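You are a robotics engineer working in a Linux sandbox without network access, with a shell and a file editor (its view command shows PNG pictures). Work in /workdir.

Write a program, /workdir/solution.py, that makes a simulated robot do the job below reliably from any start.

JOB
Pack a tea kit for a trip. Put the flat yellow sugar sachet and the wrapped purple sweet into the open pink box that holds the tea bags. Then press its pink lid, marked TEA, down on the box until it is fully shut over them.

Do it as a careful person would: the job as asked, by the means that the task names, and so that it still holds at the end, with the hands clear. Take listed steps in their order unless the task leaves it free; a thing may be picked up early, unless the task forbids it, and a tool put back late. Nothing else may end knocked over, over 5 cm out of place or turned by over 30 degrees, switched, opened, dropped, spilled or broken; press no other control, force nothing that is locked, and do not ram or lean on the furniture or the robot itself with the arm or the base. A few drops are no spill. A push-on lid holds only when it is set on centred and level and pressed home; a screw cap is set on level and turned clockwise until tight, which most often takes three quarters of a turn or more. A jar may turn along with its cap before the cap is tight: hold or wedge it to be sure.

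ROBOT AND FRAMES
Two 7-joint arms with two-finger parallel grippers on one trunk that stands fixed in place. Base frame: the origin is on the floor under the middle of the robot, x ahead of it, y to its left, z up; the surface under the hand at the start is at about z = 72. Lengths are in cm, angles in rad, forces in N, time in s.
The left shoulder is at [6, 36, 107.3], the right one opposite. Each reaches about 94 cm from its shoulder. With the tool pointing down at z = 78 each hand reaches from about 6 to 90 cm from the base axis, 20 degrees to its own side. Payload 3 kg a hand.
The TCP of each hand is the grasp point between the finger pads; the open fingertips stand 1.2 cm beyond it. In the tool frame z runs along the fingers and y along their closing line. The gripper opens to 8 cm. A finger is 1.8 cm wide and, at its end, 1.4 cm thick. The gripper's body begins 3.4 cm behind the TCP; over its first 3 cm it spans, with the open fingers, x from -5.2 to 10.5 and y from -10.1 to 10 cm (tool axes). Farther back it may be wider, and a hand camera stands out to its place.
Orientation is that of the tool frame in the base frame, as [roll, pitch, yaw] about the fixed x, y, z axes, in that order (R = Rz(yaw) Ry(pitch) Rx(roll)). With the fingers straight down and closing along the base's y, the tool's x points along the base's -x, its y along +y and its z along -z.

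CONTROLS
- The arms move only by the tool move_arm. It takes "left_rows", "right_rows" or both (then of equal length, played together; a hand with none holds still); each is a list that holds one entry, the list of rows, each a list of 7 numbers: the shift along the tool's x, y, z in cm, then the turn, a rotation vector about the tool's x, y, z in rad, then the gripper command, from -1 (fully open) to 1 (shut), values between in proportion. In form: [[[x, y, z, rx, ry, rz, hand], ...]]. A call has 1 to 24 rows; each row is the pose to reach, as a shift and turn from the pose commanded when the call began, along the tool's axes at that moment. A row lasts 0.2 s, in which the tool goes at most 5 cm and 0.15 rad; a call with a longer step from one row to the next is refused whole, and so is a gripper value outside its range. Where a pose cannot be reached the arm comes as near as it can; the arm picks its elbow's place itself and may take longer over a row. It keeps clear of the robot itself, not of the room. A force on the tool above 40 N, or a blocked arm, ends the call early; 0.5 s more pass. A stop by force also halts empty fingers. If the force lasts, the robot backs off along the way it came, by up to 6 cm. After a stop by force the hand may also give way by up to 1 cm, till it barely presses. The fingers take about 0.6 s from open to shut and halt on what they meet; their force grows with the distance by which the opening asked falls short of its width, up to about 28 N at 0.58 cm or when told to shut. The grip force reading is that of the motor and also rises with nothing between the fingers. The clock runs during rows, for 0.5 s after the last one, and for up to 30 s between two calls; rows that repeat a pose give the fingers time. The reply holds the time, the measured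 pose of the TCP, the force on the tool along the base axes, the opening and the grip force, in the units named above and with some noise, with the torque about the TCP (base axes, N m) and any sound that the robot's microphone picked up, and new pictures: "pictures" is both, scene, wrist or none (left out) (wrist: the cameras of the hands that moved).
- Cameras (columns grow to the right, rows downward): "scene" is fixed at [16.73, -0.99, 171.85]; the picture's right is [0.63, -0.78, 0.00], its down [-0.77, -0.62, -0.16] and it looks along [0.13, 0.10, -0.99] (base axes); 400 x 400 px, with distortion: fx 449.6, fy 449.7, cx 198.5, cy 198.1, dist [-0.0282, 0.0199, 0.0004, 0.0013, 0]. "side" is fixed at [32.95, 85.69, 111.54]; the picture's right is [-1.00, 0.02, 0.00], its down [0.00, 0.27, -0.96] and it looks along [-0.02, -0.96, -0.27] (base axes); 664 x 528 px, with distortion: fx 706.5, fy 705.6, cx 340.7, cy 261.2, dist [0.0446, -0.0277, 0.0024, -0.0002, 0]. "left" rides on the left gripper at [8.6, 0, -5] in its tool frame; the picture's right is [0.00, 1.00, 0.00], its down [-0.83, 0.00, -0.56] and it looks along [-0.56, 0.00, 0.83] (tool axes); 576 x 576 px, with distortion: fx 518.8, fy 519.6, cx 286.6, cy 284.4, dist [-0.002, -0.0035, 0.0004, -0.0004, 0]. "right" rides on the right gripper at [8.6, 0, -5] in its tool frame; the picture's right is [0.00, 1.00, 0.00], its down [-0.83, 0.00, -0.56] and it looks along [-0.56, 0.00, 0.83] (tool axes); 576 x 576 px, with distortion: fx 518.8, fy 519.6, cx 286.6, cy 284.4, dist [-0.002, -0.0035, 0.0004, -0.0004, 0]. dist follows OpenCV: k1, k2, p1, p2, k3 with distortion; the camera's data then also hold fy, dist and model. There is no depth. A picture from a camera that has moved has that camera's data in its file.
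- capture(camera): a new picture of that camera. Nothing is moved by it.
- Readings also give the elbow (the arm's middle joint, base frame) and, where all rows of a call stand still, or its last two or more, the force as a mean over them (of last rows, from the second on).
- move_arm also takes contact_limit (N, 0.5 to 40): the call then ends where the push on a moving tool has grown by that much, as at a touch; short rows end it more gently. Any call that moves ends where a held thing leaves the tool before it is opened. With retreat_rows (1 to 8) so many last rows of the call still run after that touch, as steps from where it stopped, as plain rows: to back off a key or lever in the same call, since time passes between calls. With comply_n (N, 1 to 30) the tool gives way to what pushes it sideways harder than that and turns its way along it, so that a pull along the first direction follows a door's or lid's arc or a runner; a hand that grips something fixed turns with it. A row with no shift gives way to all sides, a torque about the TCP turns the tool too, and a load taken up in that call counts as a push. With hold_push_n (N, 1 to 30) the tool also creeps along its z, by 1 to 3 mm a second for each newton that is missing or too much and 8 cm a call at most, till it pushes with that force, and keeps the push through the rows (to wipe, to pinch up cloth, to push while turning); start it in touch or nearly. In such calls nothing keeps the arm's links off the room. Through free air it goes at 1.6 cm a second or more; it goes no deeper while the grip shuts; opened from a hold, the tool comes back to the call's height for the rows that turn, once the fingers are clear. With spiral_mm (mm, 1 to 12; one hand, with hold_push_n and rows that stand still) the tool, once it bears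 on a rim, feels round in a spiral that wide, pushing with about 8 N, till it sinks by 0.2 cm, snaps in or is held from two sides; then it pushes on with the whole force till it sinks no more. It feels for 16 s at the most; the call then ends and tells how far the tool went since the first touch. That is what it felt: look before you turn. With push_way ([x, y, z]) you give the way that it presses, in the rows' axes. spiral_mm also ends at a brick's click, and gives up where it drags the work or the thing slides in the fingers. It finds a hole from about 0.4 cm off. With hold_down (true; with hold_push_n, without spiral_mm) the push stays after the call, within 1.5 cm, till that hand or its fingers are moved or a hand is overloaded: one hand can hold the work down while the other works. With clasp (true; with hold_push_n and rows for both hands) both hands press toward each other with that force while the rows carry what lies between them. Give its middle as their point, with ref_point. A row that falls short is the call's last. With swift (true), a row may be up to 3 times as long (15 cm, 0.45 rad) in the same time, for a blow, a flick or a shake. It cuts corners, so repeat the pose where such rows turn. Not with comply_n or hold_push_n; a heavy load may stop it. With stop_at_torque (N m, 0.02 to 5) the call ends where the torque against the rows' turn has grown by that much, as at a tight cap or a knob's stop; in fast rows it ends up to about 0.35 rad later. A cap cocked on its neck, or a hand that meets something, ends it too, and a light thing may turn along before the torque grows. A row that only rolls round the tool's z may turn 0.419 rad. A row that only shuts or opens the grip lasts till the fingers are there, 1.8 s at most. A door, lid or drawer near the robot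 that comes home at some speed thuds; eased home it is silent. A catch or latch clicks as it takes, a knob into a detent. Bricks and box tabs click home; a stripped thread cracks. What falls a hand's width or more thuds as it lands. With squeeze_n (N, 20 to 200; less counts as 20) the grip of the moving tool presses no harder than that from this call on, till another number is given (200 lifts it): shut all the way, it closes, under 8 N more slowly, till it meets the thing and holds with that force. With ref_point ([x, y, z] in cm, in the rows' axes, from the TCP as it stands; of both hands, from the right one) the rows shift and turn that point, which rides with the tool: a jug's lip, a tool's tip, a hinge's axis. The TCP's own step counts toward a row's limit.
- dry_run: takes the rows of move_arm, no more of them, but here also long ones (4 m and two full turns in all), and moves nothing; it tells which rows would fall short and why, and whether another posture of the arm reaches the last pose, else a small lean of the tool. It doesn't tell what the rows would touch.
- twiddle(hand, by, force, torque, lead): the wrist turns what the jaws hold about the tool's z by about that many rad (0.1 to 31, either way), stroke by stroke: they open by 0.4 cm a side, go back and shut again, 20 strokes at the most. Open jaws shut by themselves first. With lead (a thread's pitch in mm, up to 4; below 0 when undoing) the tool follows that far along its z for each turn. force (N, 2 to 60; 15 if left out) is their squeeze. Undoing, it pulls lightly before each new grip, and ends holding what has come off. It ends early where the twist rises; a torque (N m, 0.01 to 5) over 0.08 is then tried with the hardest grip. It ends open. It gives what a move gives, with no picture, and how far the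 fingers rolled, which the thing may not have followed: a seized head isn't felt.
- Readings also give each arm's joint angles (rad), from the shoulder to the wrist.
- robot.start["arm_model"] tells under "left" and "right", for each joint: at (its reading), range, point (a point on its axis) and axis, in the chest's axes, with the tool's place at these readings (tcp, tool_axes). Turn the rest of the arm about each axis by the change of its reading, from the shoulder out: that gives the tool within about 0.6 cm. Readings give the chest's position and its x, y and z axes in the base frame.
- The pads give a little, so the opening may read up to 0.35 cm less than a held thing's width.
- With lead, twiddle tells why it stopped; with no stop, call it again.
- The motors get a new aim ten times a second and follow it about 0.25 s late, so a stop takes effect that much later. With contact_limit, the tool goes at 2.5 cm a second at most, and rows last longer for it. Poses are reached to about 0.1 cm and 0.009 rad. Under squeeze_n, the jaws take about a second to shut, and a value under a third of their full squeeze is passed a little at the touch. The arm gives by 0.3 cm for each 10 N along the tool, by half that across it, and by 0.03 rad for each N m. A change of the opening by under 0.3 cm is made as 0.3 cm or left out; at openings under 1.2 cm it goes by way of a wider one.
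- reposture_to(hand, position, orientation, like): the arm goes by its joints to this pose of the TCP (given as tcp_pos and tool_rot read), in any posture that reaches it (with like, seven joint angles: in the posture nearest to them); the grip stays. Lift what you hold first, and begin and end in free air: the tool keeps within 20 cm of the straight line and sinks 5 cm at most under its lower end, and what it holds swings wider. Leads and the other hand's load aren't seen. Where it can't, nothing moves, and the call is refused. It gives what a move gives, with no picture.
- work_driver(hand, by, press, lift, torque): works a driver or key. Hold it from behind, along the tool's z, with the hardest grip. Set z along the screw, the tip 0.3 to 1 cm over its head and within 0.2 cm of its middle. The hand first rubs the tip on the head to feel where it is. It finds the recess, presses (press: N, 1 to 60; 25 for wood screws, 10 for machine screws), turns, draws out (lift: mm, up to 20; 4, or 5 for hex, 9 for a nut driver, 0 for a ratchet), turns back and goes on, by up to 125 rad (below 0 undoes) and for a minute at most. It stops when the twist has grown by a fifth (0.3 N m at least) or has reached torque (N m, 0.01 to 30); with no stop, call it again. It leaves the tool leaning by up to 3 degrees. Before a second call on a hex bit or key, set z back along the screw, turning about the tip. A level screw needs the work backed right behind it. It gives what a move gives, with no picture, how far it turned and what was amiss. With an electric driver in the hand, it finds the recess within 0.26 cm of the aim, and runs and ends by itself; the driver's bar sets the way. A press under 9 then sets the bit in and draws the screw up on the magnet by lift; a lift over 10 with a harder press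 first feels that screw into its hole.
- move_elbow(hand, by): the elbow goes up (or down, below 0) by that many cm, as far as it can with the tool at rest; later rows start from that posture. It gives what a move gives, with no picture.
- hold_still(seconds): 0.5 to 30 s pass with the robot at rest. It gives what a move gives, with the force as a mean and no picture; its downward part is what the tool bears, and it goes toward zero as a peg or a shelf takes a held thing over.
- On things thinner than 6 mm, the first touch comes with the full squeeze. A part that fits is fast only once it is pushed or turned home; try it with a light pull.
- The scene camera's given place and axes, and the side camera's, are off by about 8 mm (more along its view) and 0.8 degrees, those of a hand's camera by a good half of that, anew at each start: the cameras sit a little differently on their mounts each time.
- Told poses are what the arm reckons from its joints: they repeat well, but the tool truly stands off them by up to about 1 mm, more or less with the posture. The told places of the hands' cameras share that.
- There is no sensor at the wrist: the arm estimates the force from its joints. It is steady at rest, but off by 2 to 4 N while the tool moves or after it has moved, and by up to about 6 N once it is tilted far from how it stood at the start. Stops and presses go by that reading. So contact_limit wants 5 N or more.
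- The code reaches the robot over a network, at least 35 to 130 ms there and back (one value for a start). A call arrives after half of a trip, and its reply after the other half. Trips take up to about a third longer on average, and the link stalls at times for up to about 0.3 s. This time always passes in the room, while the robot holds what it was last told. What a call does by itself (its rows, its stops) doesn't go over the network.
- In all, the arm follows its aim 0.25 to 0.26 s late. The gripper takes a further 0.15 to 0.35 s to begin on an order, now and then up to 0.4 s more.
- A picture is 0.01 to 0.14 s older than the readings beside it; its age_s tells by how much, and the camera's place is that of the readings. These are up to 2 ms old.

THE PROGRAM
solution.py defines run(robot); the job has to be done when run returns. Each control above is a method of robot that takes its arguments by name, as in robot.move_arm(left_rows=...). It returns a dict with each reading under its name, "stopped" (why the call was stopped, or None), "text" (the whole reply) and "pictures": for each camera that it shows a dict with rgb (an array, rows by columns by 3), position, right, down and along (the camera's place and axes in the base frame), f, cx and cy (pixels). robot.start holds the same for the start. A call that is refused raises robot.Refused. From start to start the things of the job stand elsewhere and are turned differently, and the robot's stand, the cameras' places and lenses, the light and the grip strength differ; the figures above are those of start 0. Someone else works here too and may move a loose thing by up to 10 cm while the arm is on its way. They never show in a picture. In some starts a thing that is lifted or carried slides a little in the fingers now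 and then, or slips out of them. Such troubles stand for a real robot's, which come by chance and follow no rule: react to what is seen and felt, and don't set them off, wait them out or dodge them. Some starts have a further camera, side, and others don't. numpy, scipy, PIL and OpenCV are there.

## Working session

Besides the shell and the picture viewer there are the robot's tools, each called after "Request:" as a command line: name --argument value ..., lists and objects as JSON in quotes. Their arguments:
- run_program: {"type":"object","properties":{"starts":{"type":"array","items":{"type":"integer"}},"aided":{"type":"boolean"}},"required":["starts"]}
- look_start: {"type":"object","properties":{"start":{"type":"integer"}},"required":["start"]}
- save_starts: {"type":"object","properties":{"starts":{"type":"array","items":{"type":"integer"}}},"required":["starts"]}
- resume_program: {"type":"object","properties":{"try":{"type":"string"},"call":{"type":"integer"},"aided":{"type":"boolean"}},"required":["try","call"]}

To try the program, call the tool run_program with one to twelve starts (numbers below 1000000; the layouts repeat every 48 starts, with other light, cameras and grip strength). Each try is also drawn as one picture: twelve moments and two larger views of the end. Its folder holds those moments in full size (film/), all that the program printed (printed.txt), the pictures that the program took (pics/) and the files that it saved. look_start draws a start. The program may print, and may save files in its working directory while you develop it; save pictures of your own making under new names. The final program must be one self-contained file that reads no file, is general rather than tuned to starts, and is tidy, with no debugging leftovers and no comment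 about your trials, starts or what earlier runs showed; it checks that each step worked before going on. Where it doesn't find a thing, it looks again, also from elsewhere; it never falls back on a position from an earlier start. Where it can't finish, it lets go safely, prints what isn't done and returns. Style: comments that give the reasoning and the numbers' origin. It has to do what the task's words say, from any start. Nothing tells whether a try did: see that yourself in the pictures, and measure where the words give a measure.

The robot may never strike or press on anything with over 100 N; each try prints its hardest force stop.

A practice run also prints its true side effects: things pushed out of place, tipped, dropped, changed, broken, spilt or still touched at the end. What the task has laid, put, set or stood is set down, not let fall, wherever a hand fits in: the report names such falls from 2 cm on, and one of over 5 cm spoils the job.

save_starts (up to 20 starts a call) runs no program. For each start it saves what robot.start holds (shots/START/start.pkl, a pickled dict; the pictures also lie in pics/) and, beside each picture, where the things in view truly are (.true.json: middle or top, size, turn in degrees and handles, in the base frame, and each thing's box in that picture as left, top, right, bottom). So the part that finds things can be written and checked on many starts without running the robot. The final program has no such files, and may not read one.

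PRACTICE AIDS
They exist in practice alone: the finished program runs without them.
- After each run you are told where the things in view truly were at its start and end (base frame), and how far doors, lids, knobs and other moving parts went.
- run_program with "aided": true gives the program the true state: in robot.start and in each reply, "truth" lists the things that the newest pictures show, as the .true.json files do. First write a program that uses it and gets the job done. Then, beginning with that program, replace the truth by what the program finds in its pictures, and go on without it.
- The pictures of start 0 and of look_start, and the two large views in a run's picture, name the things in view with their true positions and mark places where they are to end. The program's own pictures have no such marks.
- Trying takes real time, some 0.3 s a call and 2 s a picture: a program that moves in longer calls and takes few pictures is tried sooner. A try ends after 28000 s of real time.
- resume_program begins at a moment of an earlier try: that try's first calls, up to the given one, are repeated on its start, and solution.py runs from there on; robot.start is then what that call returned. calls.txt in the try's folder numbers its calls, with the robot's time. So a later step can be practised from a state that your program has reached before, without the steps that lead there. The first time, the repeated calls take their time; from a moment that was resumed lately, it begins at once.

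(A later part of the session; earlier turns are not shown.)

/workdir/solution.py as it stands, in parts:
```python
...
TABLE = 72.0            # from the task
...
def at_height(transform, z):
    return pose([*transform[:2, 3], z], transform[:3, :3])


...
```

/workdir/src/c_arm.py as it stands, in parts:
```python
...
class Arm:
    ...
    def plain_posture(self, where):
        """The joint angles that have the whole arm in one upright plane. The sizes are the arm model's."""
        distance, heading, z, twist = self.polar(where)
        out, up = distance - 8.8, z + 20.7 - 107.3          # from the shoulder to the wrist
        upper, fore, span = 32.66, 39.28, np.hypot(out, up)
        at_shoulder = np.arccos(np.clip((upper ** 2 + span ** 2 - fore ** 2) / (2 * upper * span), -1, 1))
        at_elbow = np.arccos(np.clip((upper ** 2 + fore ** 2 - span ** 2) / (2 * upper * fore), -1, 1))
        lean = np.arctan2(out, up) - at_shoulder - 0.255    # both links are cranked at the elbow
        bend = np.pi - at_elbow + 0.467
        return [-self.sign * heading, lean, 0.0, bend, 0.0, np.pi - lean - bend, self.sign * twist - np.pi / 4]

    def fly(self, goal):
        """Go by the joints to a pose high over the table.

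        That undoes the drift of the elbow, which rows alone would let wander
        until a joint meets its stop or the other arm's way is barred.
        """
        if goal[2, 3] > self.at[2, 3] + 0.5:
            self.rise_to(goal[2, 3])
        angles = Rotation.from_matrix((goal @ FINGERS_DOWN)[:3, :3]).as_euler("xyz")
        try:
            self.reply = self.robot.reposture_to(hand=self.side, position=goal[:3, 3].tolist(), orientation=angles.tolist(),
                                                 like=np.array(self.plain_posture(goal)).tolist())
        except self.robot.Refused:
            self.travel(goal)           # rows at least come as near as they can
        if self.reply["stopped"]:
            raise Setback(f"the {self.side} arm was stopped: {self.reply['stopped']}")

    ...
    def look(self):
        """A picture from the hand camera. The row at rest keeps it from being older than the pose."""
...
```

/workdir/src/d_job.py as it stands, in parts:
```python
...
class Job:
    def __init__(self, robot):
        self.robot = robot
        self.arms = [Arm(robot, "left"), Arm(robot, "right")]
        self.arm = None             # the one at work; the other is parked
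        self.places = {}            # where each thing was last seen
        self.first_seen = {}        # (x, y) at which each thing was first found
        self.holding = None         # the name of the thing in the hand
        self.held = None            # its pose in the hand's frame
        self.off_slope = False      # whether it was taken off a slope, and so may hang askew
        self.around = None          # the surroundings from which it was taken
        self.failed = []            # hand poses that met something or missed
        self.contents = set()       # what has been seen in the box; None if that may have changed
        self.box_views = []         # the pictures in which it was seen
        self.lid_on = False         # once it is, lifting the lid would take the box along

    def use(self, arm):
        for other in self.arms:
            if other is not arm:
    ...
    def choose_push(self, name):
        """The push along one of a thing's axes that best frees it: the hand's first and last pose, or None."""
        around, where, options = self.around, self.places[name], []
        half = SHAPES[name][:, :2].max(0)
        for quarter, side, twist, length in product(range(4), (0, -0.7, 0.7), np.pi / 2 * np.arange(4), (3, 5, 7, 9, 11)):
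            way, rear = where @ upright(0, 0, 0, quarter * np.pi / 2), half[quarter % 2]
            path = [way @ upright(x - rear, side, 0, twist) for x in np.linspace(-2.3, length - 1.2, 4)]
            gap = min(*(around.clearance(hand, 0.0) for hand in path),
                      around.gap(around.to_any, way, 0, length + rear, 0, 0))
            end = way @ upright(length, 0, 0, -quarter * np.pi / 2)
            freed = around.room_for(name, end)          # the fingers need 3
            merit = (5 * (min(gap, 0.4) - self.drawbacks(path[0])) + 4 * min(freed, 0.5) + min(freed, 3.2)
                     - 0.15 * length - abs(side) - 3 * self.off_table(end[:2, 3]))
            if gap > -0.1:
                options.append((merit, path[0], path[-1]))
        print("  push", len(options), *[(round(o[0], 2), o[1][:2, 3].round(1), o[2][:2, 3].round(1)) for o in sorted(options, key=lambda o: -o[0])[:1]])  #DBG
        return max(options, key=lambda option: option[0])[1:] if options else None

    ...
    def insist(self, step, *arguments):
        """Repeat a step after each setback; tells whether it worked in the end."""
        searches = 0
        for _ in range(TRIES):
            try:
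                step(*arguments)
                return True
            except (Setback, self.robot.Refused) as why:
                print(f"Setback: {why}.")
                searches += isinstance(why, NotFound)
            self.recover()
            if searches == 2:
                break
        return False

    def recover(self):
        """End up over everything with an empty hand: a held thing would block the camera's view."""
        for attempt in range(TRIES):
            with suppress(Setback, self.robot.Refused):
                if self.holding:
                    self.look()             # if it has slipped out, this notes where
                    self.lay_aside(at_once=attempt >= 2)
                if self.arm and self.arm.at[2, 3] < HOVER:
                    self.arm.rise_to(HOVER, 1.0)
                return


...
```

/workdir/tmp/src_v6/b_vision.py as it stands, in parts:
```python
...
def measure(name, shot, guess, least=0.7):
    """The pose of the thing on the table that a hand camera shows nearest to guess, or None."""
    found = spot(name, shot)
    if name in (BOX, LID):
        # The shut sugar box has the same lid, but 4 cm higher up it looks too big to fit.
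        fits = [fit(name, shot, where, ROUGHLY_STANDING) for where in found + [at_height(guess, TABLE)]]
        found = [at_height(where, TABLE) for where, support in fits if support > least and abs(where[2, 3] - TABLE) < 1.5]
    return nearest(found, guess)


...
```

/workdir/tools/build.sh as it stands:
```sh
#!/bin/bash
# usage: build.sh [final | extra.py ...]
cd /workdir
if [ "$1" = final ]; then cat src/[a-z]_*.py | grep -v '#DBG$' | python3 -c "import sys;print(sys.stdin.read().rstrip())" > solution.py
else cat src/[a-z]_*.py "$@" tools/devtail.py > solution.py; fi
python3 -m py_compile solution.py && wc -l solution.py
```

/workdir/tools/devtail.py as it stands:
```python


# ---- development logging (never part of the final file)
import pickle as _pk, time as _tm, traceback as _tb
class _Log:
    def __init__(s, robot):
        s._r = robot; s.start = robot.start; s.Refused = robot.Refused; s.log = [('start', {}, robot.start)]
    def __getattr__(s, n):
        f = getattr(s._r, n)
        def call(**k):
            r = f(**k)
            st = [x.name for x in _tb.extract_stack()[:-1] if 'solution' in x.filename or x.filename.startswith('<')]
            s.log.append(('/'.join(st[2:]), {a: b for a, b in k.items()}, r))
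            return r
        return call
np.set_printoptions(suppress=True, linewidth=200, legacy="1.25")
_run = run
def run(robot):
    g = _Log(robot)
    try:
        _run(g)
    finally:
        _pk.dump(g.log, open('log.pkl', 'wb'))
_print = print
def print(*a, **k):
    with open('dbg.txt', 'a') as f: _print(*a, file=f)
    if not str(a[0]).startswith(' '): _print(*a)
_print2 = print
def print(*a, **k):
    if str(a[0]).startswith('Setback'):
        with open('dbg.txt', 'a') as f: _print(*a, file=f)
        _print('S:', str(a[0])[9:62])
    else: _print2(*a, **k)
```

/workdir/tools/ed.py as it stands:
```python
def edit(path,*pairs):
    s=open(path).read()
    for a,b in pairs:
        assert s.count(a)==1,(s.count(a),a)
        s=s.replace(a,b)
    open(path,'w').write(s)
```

```bash
cd /workdir; python3 - <<'E'
import sys; sys.path.insert(0,'tools'); from ed import edit
edit('src/b_vision.py',
('''        found = [at_height(where, TABLE) for where, support in fits if support > least and abs(where[2, 3] - TABLE) < 1.5]
''','''        found = [at_height(where, TABLE) for where, support in fits
                 if support > least and abs(where[2, 3] - TABLE) < 1.5]
'''))
edit('src/c_arm.py',
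('''            self.reply = self.robot.reposture_to(hand=self.side, position=goal[:3, 3].tolist(), orientation=angles.tolist(),
                                                 like=np.array(self.plain_posture(goal)).tolist())
''','''            self.reply = self.robot.reposture_to(hand=self.side, position=goal[:3, 3].tolist(),
                                                 orientation=angles.tolist(), like=self.plain_posture(goal).tolist())
'''),
('''        return [-self.sign * heading, lean, 0.0, bend, 0.0, np.pi - lean - bend, self.sign * twist - np.pi / 4]
''','''        return np.array([-self.sign * heading, lean, 0, bend, 0, np.pi - lean - bend, self.sign * twist - np.pi / 4])
'''))
edit('src/d_job.py',
('''        for quarter, side, twist, length in product(range(4), (0, -0.7, 0.7), np.pi / 2 * np.arange(4), (3, 5, 7, 9, 11)):
''','''        twists = np.pi / 2 * np.arange(4)
        for quarter, side, twist, length in product(range(4), (0, -0.7, 0.7), twists, (3, 5, 7, 9, 11)):
'''),
('''        self.lid_on = False         # once it is, lifting the lid would take the box along
''','''        self.lid_on = False         # once it is, lifting the lid would take the box along
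        # A picture with nothing to measure in it may also trip the arithmetic; that too calls for a new look.
        self.setbacks = (Setback, robot.Refused, ValueError, IndexError, cv2.error)
'''),
('''            except (Setback, self.robot.Refused) as why:
''','''            except self.setbacks as why:
'''),
('''            with suppress(Setback, self.robot.Refused):
''','''            with suppress(*self.setbacks):
'''))
E
grep -n "plain_posture" src/*.py tools/*.py; tools/build.sh final; awk 'length>120{print FILENAME": "FNR": "length}' solution.py; grep -n "print(\|open(\|DBG\|truth\|import" solution.py; tail -50 solution.py
```

```text
src/c_arm.py:140:    def plain_posture(self, where):
src/c_arm.py:162:                                                 orientation=angles.tolist(), like=self.plain_posture(goal).tolist())
1226 solution.py
9:from contextlib import suppress
10:from functools import cached_property
11:from itertools import product
13:import cv2
14:import numpy as np
15:from scipy import ndimage
16:from scipy.spatial.transform import Rotation
1198:                print(f"Setback: {why}.")
1223:        print("Done: the sachet and the sweet are in the tea box and its lid is shut.")
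1226:        print(f"Not done: {''.join(missing)}the tea box is not shut.")
        """The lid counts as shut if it was heard to snap and is seen on the box; else it is pressed once more."""
        if not self.lid_on:
            self.set_lid_on()
        arm = self.arm
        arm.travel(arm.above(self.places[BOX], TABLE + 15.0))
        where, support = fit(SHUT_BOX, arm.look(), self.places[BOX])
        if support > 0.6:
            self.places[BOX] = upright(*where[:2, 3], TABLE, yaw_of(where))
        if not arm.snapped or support <= 0.6:
            self.press_lid()

    # ------------------------------------------------------------ the whole

    def insist(self, step, *arguments):
        """Repeat a step after each setback; tells whether it worked in the end."""
        searches = 0
        for _ in range(TRIES):
            try:
                step(*arguments)
                return True
            except self.setbacks as why:
                print(f"Setback: {why}.")
                searches += isinstance(why, NotFound)
            self.recover()
            if searches == 2:
                break
        return False

    def recover(self):
        """End up over everything with an empty hand: a held thing would block the camera's view."""
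        for attempt in range(TRIES):
            with suppress(*self.setbacks):
                if self.holding:
                    self.look()             # if it has slipped out, this notes where
                    self.lay_aside(at_once=attempt >= 2)
                if self.arm and self.arm.at[2, 3] < HOVER:
                    self.arm.rise_to(HOVER, 1.0)
                return


def run(robot):
    job = Job(robot)
    shut = (job.insist(job.find, BOX) and job.insist(job.pack, SACHET) and job.insist(job.pack, SWEET)
            and job.insist(job.shut))
    job.insist(job.use, None)
    if shut:
        print("Done: the sachet and the sweet are in the tea box and its lid is shut.")
    else:
        missing = [f"the {name} is not known to be packed; " for name in IN_BOX if name not in (job.contents or ())]
        print(f"Not done: {''.join(missing)}the tea box is not shut.")
```

Request:
run_program --starts '[192,194,195,197,199,203,205,212]' --aided false

```text
start 192: the program ran to its end; ended at 257 s after 155 calls; force stops 0; side effects: none; picture: runs/040_start192/film.png
truly, at the start (base frame, cm): yellow sugar sachet middle [40.0, -10.0, 72.3]; pink tea box top [26.7, 1.6, 72.3], turned -101.0 degrees; wrapped sweet middle [53.4, -12.4, 72.5], turned -89.0 degrees; pink tea box middle [26.7, 1.6, 74.3], turned -101.0 degrees; lid middle [70.0, -31.0, 93.0], turned -90.0 degrees; gold-banded cup middle [54.2, 27.8, 75.5], turned 165.0 degrees; water bottle middle [70.0, -31.0, 82.6], turned -90.0 degrees; gold-banded cup middle [56.6, 17.6, 75.5], turned 175.0 degrees; sponge middle [57.0, -28.0, 73.6]; pink tea box lid middle [39.0, 29.0, 72.5], turned -90.0 degrees; pink sugar box lid middle [61.5, -5.0, 76.5], turned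 28.0 degrees; pink sugar box middle [61.5, -5.0, 74.3], turned 28.0 degrees; teaspoon middle [59.0, -41.0, 72.7], turned -1.0 degrees; teaspoon middle [60.0, -46.0, 72.7], turned 3.0 degrees; black napkin holder middle [72.5, 11.5, 75.7], turned -140.0 degrees; tea bag middle [26.7, 1.6, 74.4]
truly, at the end (base frame, cm): yellow sugar sachet middle [26.6, 1.4, 75.1]; pink tea box top [26.7, 1.5, 72.3], turned -101.0 degrees; wrapped sweet middle [25.1, -0.2, 75.3], turned -30.0 degrees; pink tea box middle [26.7, 1.5, 74.3], turned -101.0 degrees; teaspoon middle [60.0, -46.0, 72.7], turned 3.0 degrees; teaspoon middle [59.0, -41.0, 72.7], turned -1.0 degrees; lid middle [70.0, -31.0, 93.0], turned -90.0 degrees; gold-banded cup middle [54.2, 27.8, 75.5], turned 165.0 degrees
truly, parts that move: kettle base contact slides from 0 (shut) to 4 (open) mm: -0 at the start, -0 to -0 on the way, -0 at the end
Done: the sachet and the sweet are in the tea box and its lid is shut.

start 194: the program ran to its end; ended at 371 s after 215 calls; force stops 0; side effects: none; picture: runs/040_start194/film.png
truly, at the start (base frame, cm): yellow sugar sachet middle [40.0, -10.0, 72.3]; pink tea box top [41.4, 9.0, 72.3], turned -66.0 degrees; wrapped sweet middle [35.4, -21.9, 72.5], turned -34.0 degrees; pink tea box middle [41.4, 9.0, 74.3], turned -66.0 degrees; pink sugar box lid middle [61.5, -5.0, 76.5], turned 28.0 degrees; water bottle middle [70.0, -31.0, 82.6], turned -90.0 degrees; pink sugar box middle [61.5, -5.0, 74.3], turned 28.0 degrees; sponge middle [57.0, -28.0, 73.6]; gold-banded cup middle [54.2, 27.8, 75.5], turned 165.0 degrees; gold-banded cup middle [56.6, 17.6, 75.5], turned 175.0 degrees; kettle base contact middle [81.5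, -8.0, 74.6], slid to -0.0 (shut 0.0, open 0.4); black kettle base middle [81.5, -8.0, 73.2], turned -90.0 degrees; black kettle base cord middle [82.4, -29.6, 72.9]; pink tea box lid middle [39.0, 29.0, 72.5], turned -90.0 degrees; black napkin holder middle [72.5, 11.5, 75.7], turned -140.0 degrees; small paper scrap middle [70.4, 42.7, 72.1], its own corners [[69.9, 43.8, 72.1], [69.9, 41.6, 72.1], [70.9, 41.6, 72.1], [70.9, 43.8, 72.0]], 100% lying open
truly, at the end (base frame, cm): yellow sugar sachet middle [41.4, 8.8, 75.1]; pink tea box top [41.4, 8.9, 72.3], turned -66.0 degrees; wrapped sweet middle [41.1, 6.7, 75.2], turned 4.0 degrees; pink tea box middle [41.4, 8.9, 74.3], turned -66.0 degrees; teaspoon middle [60.0, -46.0, 72.7], turned 3.0 degrees; teaspoon middle [59.0, -41.0, 72.7], turned -1.0 degrees; gold-banded cup middle [54.2, 27.8, 75.5], turned 165.0 degrees
truly, parts that move: kettle base contact slides from 0 (shut) to 4 (open) mm: -0 at the start, -0 to -0 on the way, -0 at the end
Setback: the left arm was stopped: stopped in row 3 (left hand): the held thing left the tool; the commanded pose is now the measured one.
Setback: the lid has to be laid down and taken anew.
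Done: the sachet and the sweet are in the tea box and its lid is shut.

start 195: the program ran to its end; ended at 240 s after 148 calls; force stops 0; side effects: none; picture: runs/040_start195/film.png
truly, at the start (base frame, cm): yellow sugar sachet middle [45.0, -15.0, 72.3]; pink tea box top [42.0, 12.4, 72.3], turned 91.0 degrees; wrapped sweet middle [30.5, 1.4, 72.5], turned -33.0 degrees; pink tea box middle [42.0, 12.4, 74.3], turned 91.0 degrees; pink sugar box lid middle [66.5, -10.0, 76.5], turned 28.0 degrees; pink sugar box middle [66.5, -10.0, 74.3], turned 28.0 degrees; pink tea box lid middle [44.0, 24.0, 72.5], turned -90.0 degrees; gold-banded cup middle [59.2, 22.8, 75.5], turned 165.0 degrees; sponge middle [62.0, -33.0, 73.6]; tea bag middle [42.0, 12.4, 74.4]; gold-banded cup middle [61.6, 12.6, 75.5], turned 175.0 degrees; water bottle middle [75.0, -36.0, 82.6], turned -90.0 degrees; small paper scrap middle [75.4, 37.7, 72.1], its own corners [[74.9, 38.8, 72.1], [74.9, 36.6, 72.1], [75.9, 36.6, 72.1], [75.9, 38.8, 72.0]], 100% lying open
truly, at the end (base frame, cm): yellow sugar sachet middle [42.0, 12.3, 75.1]; pink tea box top [42.0, 12.4, 72.3], turned 91.0 degrees; wrapped sweet middle [40.9, 10.5, 75.3], turned -17.0 degrees; pink tea box middle [42.0, 12.4, 74.3], turned 91.0 degrees; teaspoon middle [65.0, -51.0, 72.7], turned 3.0 degrees; teaspoon middle [64.0, -46.0, 72.7], turned -1.0 degrees; sponge middle [62.0, -33.0, 73.6]
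truly, parts that move: kettle base contact slides from 0 (shut) to 4 (open) mm: -0 at the start, -0 to -0 on the way, -0 at the end
Done: the sachet and the sweet are in the tea box and its lid is shut.

start 197: the program ran to its end; ended at 247 s after 147 calls; force stops 0; side effects: none; picture: runs/040_start197/film.png
truly, at the start (base frame, cm): yellow sugar sachet middle [45.0, -15.0, 72.3]; pink tea box top [40.7, 4.2, 72.3], turned -12.0 degrees; wrapped sweet middle [31.0, 7.2, 72.5], turned -134.0 degrees; pink tea box middle [40.7, 4.2, 74.3], turned -12.0 degrees; lid middle [75.0, -36.0, 93.0], turned -90.0 degrees; pink sugar box lid middle [66.5, -10.0, 76.5], turned 28.0 degrees; gold-banded cup middle [59.2, 22.8, 75.5], turned 165.0 degrees; pink sugar box middle [66.5, -10.0, 74.3], turned 28.0 degrees; pink tea box lid middle [44.0, 24.0, 72.5], turned -90.0 degrees; gold-banded cup middle [61.6, 12.6, 75.5], turned 175.0 degrees; water bottle middle [75.0, -36.0, 82.6], turned -90.0 degrees; sponge middle [62.0, -33.0, 73.6]; tea bag middle [40.7, 4.2, 74.4]; kettle base contact middle [86.5, -13.0, 74.6], slid to -0.0 (shut 0.0, open 0.4); tea bag middle [40.7, 4.2, 73.6]; black napkin holder middle [77.5, 6.5, 75.7], turned -140.0 degrees
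truly, at the end (base frame, cm): yellow sugar sachet middle [40.7, 4.4, 75.0]; pink tea box top [40.8, 4.5, 72.3], turned -12.0 degrees; wrapped sweet middle [42.1, 3.1, 75.4], turned -133.0 degrees; pink tea box middle [40.8, 4.5, 74.3], turned -12.0 degrees; teaspoon middle [65.0, -51.0, 72.7], turned 3.0 degrees; teaspoon middle [64.0, -46.0, 72.7], turned -1.0 degrees; lid middle [75.0, -36.0, 93.0], turned -90.0 degrees; sponge middle [62.0, -33.0, 73.6]
truly, parts that move: kettle base contact slides from 0 (shut) to 4 (open) mm: -0 at the start, -0 to -0 on the way, -0 at the end
Done: the sachet and the sweet are in the tea box and its lid is shut.

start 199: the program ran to its end; ended at 251 s after 147 calls; force stops 0; side effects: none; picture: runs/040_start199/film.png
truly, at the start (base frame, cm): yellow sugar sachet middle [45.0, -15.0, 72.3]; pink tea box top [41.8, 11.7, 72.3], turned 5.0 degrees; wrapped sweet middle [30.2, -5.9, 72.5], turned -163.0 degrees; pink tea box middle [41.8, 11.7, 74.3], turned 5.0 degrees; gold-banded cup middle [59.2, 22.8, 75.5], turned 165.0 degrees; pink tea box lid middle [44.0, 24.0, 72.5], turned -90.0 degrees; pink sugar box lid middle [66.5, -10.0, 76.5], turned 28.0 degrees; gold-banded cup middle [61.6, 12.6, 75.5], turned 175.0 degrees; tea bag middle [41.8, 11.7, 74.4]; pink sugar box middle [66.5, -10.0, 74.3], turned 28.0 degrees; small paper scrap middle [75.4, 37.7, 72.1], its own corners [[74.9, 38.8, 72.1], [74.9, 36.6, 72.1], [75.9, 36.6, 72.1], [75.9, 38.8, 72.0]], 100% lying open; sponge middle [62.0, -33.0, 73.6]; black napkin holder middle [77.5, 6.5, 75.7], turned -140.0 degrees; water bottle middle [75.0, -36.0, 82.6], turned -90.0 degrees
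truly, at the end (base frame, cm): yellow sugar sachet middle [41.6, 12.1, 75.1]; pink tea box top [41.7, 12.0, 72.3], turned 5.0 degrees; wrapped sweet middle [39.3, 12.9, 74.9], turned -133.0 degrees; pink tea box middle [41.7, 12.0, 74.3], turned 5.0 degrees; teaspoon middle [65.0, -51.0, 72.7], turned 3.0 degrees; teaspoon middle [64.0, -46.0, 72.7], turned -1.0 degrees
truly, parts that move: kettle base contact slides from 0 (shut) to 4 (open) mm: -0 at the start, -0 to -0 on the way, -0 at the end
Done: the sachet and the sweet are in the tea box and its lid is shut.

start 203: the program ran to its end; ended at 242 s after 137 calls; force stops 0; side effects: none; picture: runs/040_start203/film.png
truly, at the start (base frame, cm): yellow sugar sachet middle [45.0, -10.0, 72.3]; pink tea box top [50.3, 2.3, 72.3], turned -22.0 degrees; wrapped sweet middle [40.8, 17.7, 72.5], turned -24.0 degrees; pink tea box middle [50.3, 2.3, 74.3], turned -22.0 degrees; pink sugar box lid middle [66.5, -5.0, 76.5], turned 28.0 degrees; gold-banded cup middle [59.2, 27.8, 75.5], turned 165.0 degrees; pink sugar box middle [66.5, -5.0, 74.3], turned 28.0 degrees; sponge middle [62.0, -28.0, 73.6]; tea bag middle [50.3, 2.3, 74.4]; gold-banded cup middle [61.6, 17.6, 75.5], turned 175.0 degrees; water bottle middle [75.0, -31.0, 82.6], turned -90.0 degrees; pink tea box lid middle [44.0, 29.0, 72.5], turned -90.0 degrees; tea bag middle [50.3, 2.3, 73.6]; tea bag middle [50.3, 2.3, 72.8]; kettle base contact middle [86.5, -8.0, 74.6], slid to -0.0 (shut 0.0, open 0.4); black kettle base middle [86.5, -8.0, 73.2], turned -90.0 degrees
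truly, at the end (base frame, cm): yellow sugar sachet middle [50.3, 2.2, 75.1]; pink tea box top [50.3, 2.2, 72.3], turned -22.0 degrees; wrapped sweet middle [51.4, 0.6, 75.4], turned -140.0 degrees; pink tea box middle [50.3, 2.2, 74.3], turned -22.0 degrees; teaspoon middle [65.0, -46.0, 72.7], turned 3.0 degrees; teaspoon middle [64.0, -41.0, 72.7], turned -1.0 degrees
truly, parts that move: kettle base contact slides from 0 (shut) to 4 (open) mm: -0 at the start, -0 to -0 on the way, -0 at the end
Done: the sachet and the sweet are in the tea box and its lid is shut.

start 205: the program ran to its end; ended at 278 s after 158 calls; force stops 0; side effects: none; picture: runs/040_start205/film.png
truly, at the start (base frame, cm): yellow sugar sachet middle [55.0, -15.0, 72.3]; pink tea box top [60.5, -3.4, 72.3], turned -10.0 degrees; wrapped sweet middle [54.2, -27.3, 72.5], turned 98.0 degrees; pink tea box middle [60.5, -3.4, 74.3], turned -10.0 degrees; gold-banded cup middle [71.6, 12.6, 75.5], turned 175.0 degrees; gold-banded cup middle [69.2, 22.8, 75.5], turned 165.0 degrees; tea bag middle [60.5, -3.4, 74.4]; pink tea box lid middle [54.0, 24.0, 72.5], turned -90.0 degrees; tea bag middle [60.5, -3.4, 73.6]; tea bag middle [60.5, -3.4, 72.8]; sponge middle [72.0, -33.0, 73.6]; pink sugar box lid middle [76.5, -10.0, 76.5], turned 28.0 degrees; lid middle [85.0, -36.0, 93.0], turned -90.0 degrees; pink sugar box middle [76.5, -10.0, 74.3], turned 28.0 degrees; black napkin holder middle [87.5, 6.5, 75.7], turned -140.0 degrees; water bottle middle [85.0, -36.0, 82.6], turned -90.0 degrees
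truly, at the end (base frame, cm): yellow sugar sachet middle [60.5, -3.1, 75.1]; pink tea box top [60.5, -3.0, 72.3], turned -10.0 degrees; wrapped sweet middle [61.9, -4.4, 75.4], turned 50.0 degrees; pink tea box middle [60.5, -3.0, 74.3], turned -10.0 degrees
truly, parts that move: kettle base contact slides from 0 (shut) to 4 (open) mm: -0 at the start, -0 to -0 on the way, -0 at the end
Done: the sachet and the sweet are in the tea box and its lid is shut.

start 212: the program ran to its end; ended at 245 s after 145 calls; force stops 0; side effects: none; picture: runs/040_start212/film.png
truly, at the start (base frame, cm): yellow sugar sachet middle [35.0, -5.0, 72.3]; pink tea box top [23.8, 21.3, 72.3], turned -69.0 degrees; wrapped sweet middle [43.6, -5.9, 72.5], turned -57.0 degrees; pink tea box middle [23.8, 21.3, 74.3], turned -69.0 degrees; pink sugar box lid middle [56.5, 0.0, 76.5], turned 28.0 degrees; gold-banded cup middle [49.2, 32.8, 75.5], turned 165.0 degrees; pink sugar box middle [56.5, 0.0, 74.3], turned 28.0 degrees; pink tea box lid middle [34.0, 34.0, 72.5], turned -90.0 degrees; small paper scrap middle [65.4, 47.7, 72.1], its own corners [[64.9, 48.8, 72.1], [64.9, 46.6, 72.1], [65.9, 46.6, 72.1], [65.9, 48.8, 72.0]], 100% lying open; gold-banded cup middle [51.6, 22.6, 75.5], turned 175.0 degrees; sponge middle [52.0, -23.0, 73.6]; water bottle middle [65.0, -26.0, 82.6], turned -90.0 degrees; black napkin holder middle [67.5, 16.5, 75.7], turned -140.0 degrees; kettle base contact middle [76.5, -3.0, 74.6], slid to -0.0 (shut 0.0, open 0.4); tea bag middle [23.8, 21.3, 74.4]; black kettle base middle [76.5, -3.0, 73.2], turned -90.0 degrees
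truly, at the end (base frame, cm): yellow sugar sachet middle [23.5, 21.2, 75.0]; pink tea box top [23.5, 21.2, 72.3], turned -68.0 degrees; wrapped sweet middle [23.2, 19.1, 75.3], turned -14.0 degrees; pink tea box middle [23.5, 21.2, 74.3], turned -68.0 degrees; teaspoon middle [55.0, -41.0, 72.7], turned 3.0 degrees; gold-banded cup middle [49.2, 32.8, 75.5], turned 165.0 degrees; small paper scrap middle [65.4, 47.7, 72.1], its own corners [[64.9, 48.8, 72.1], [64.9, 46.6, 72.1], [65.9, 46.6, 72.1], [65.9, 48.8, 72.0]], 100% lying open; teaspoon middle [54.0, -36.0, 72.7], turned -1.0 degrees
truly, parts that move: kettle base contact slides from 0 (shut) to 4 (open) mm: -0 at the start, -0 to -0 on the way, -0 at the end
Done: the sachet and the sweet are in the tea box and its lid is shut.
```

```bash
cd /workdir; cat > tools/lastpics.py <<'E'
import sys,glob,cv2,numpy as np
rows=[]
for run in sorted(glob.glob(f'/workdir/runs/{sys.argv[1]}*')):
    pics=sorted(p for p in glob.glob(run+'/pics/*.png') if 'left' in p or 'right' in p)
    a=cv2.imread(pics[-1]); a=cv2.resize(a,(300,300),interpolation=cv2.INTER_AREA)
    f=cv2.imread(run+'/film.png')[600:1000,120:520]; f=cv2.resize(f,(300,300),interpolation=cv2.INTER_AREA)
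    t=np.hstack([a,f]); cv2.putText(t,run.split('/')[-1],(4,16),0,0.55,(0,255,255),1); rows.append(t)
while len(rows)%3: rows.append(rows[0]*0)
cv2.imwrite('/workdir/tmp/a.png',np.vstack([np.hstack(rows[i:i+3]) for i in range(0,len(rows),3)]))
E
python3 tools/lastpics.py 040; ls runs/040_start192 runs/040_start192/film; head -5 runs/040_start192/calls.txt; grep -c snap runs/040_*/calls.txt
```

```text
runs/040_start192:
calls.txt
film
film.png
pics
printed.txt
solution.py

runs/040_start192/film:
00_0s.png
01_12s.png
02_29s.png
03_52s.png
04_70s.png
05_86s.png
06_113s.png
07_138s.png
08_162s.png
09_192s.png
10_226s.png
11_257s.png
1 1.3 s move_arm
2 3.4 s reposture_to
3 5.3 s reposture_to
4 5.4 s capture
5 8.9 s reposture_to
runs/040_start192/calls.txt:0
runs/040_start194/calls.txt:0
runs/040_start195/calls.txt:0
runs/040_start197/calls.txt:0
runs/040_start199/calls.txt:0
runs/040_start203/calls.txt:0
runs/040_start205/calls.txt:0
runs/040_start212/calls.txt:0
```

View /workdir/tmp/a.png

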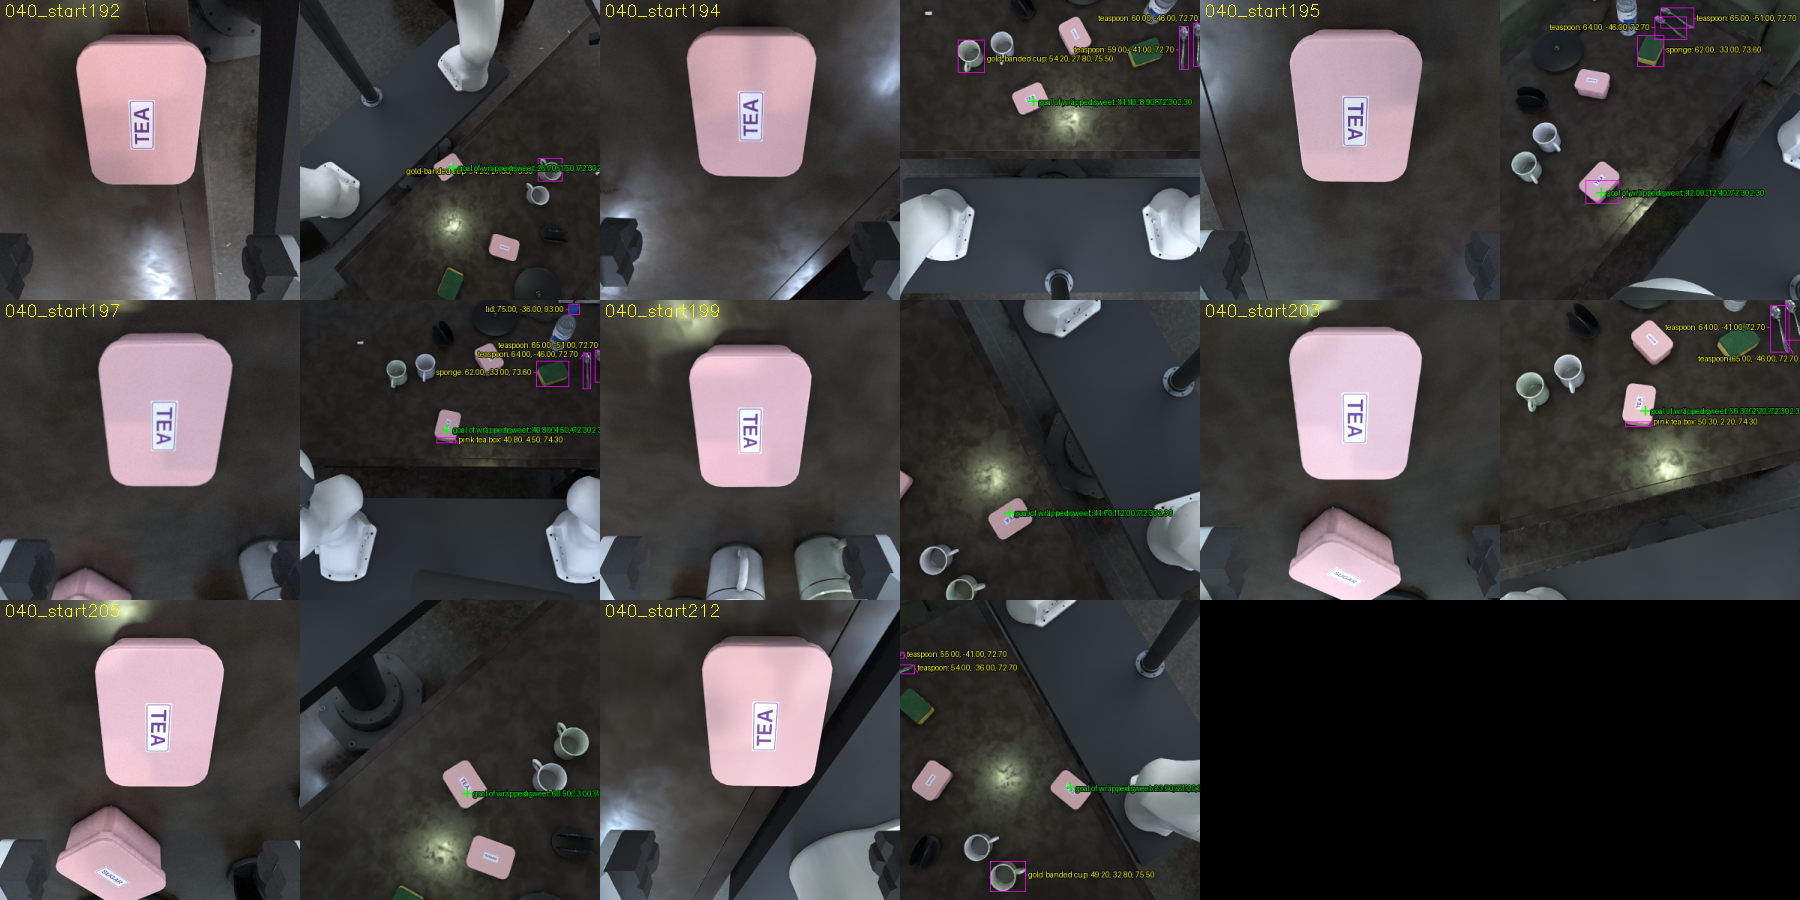

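```bash
cd /workdir; cp solution.py tmp/final_v1.py; tools/build.sh /dev/null
```

```text
1283 solution.py
```

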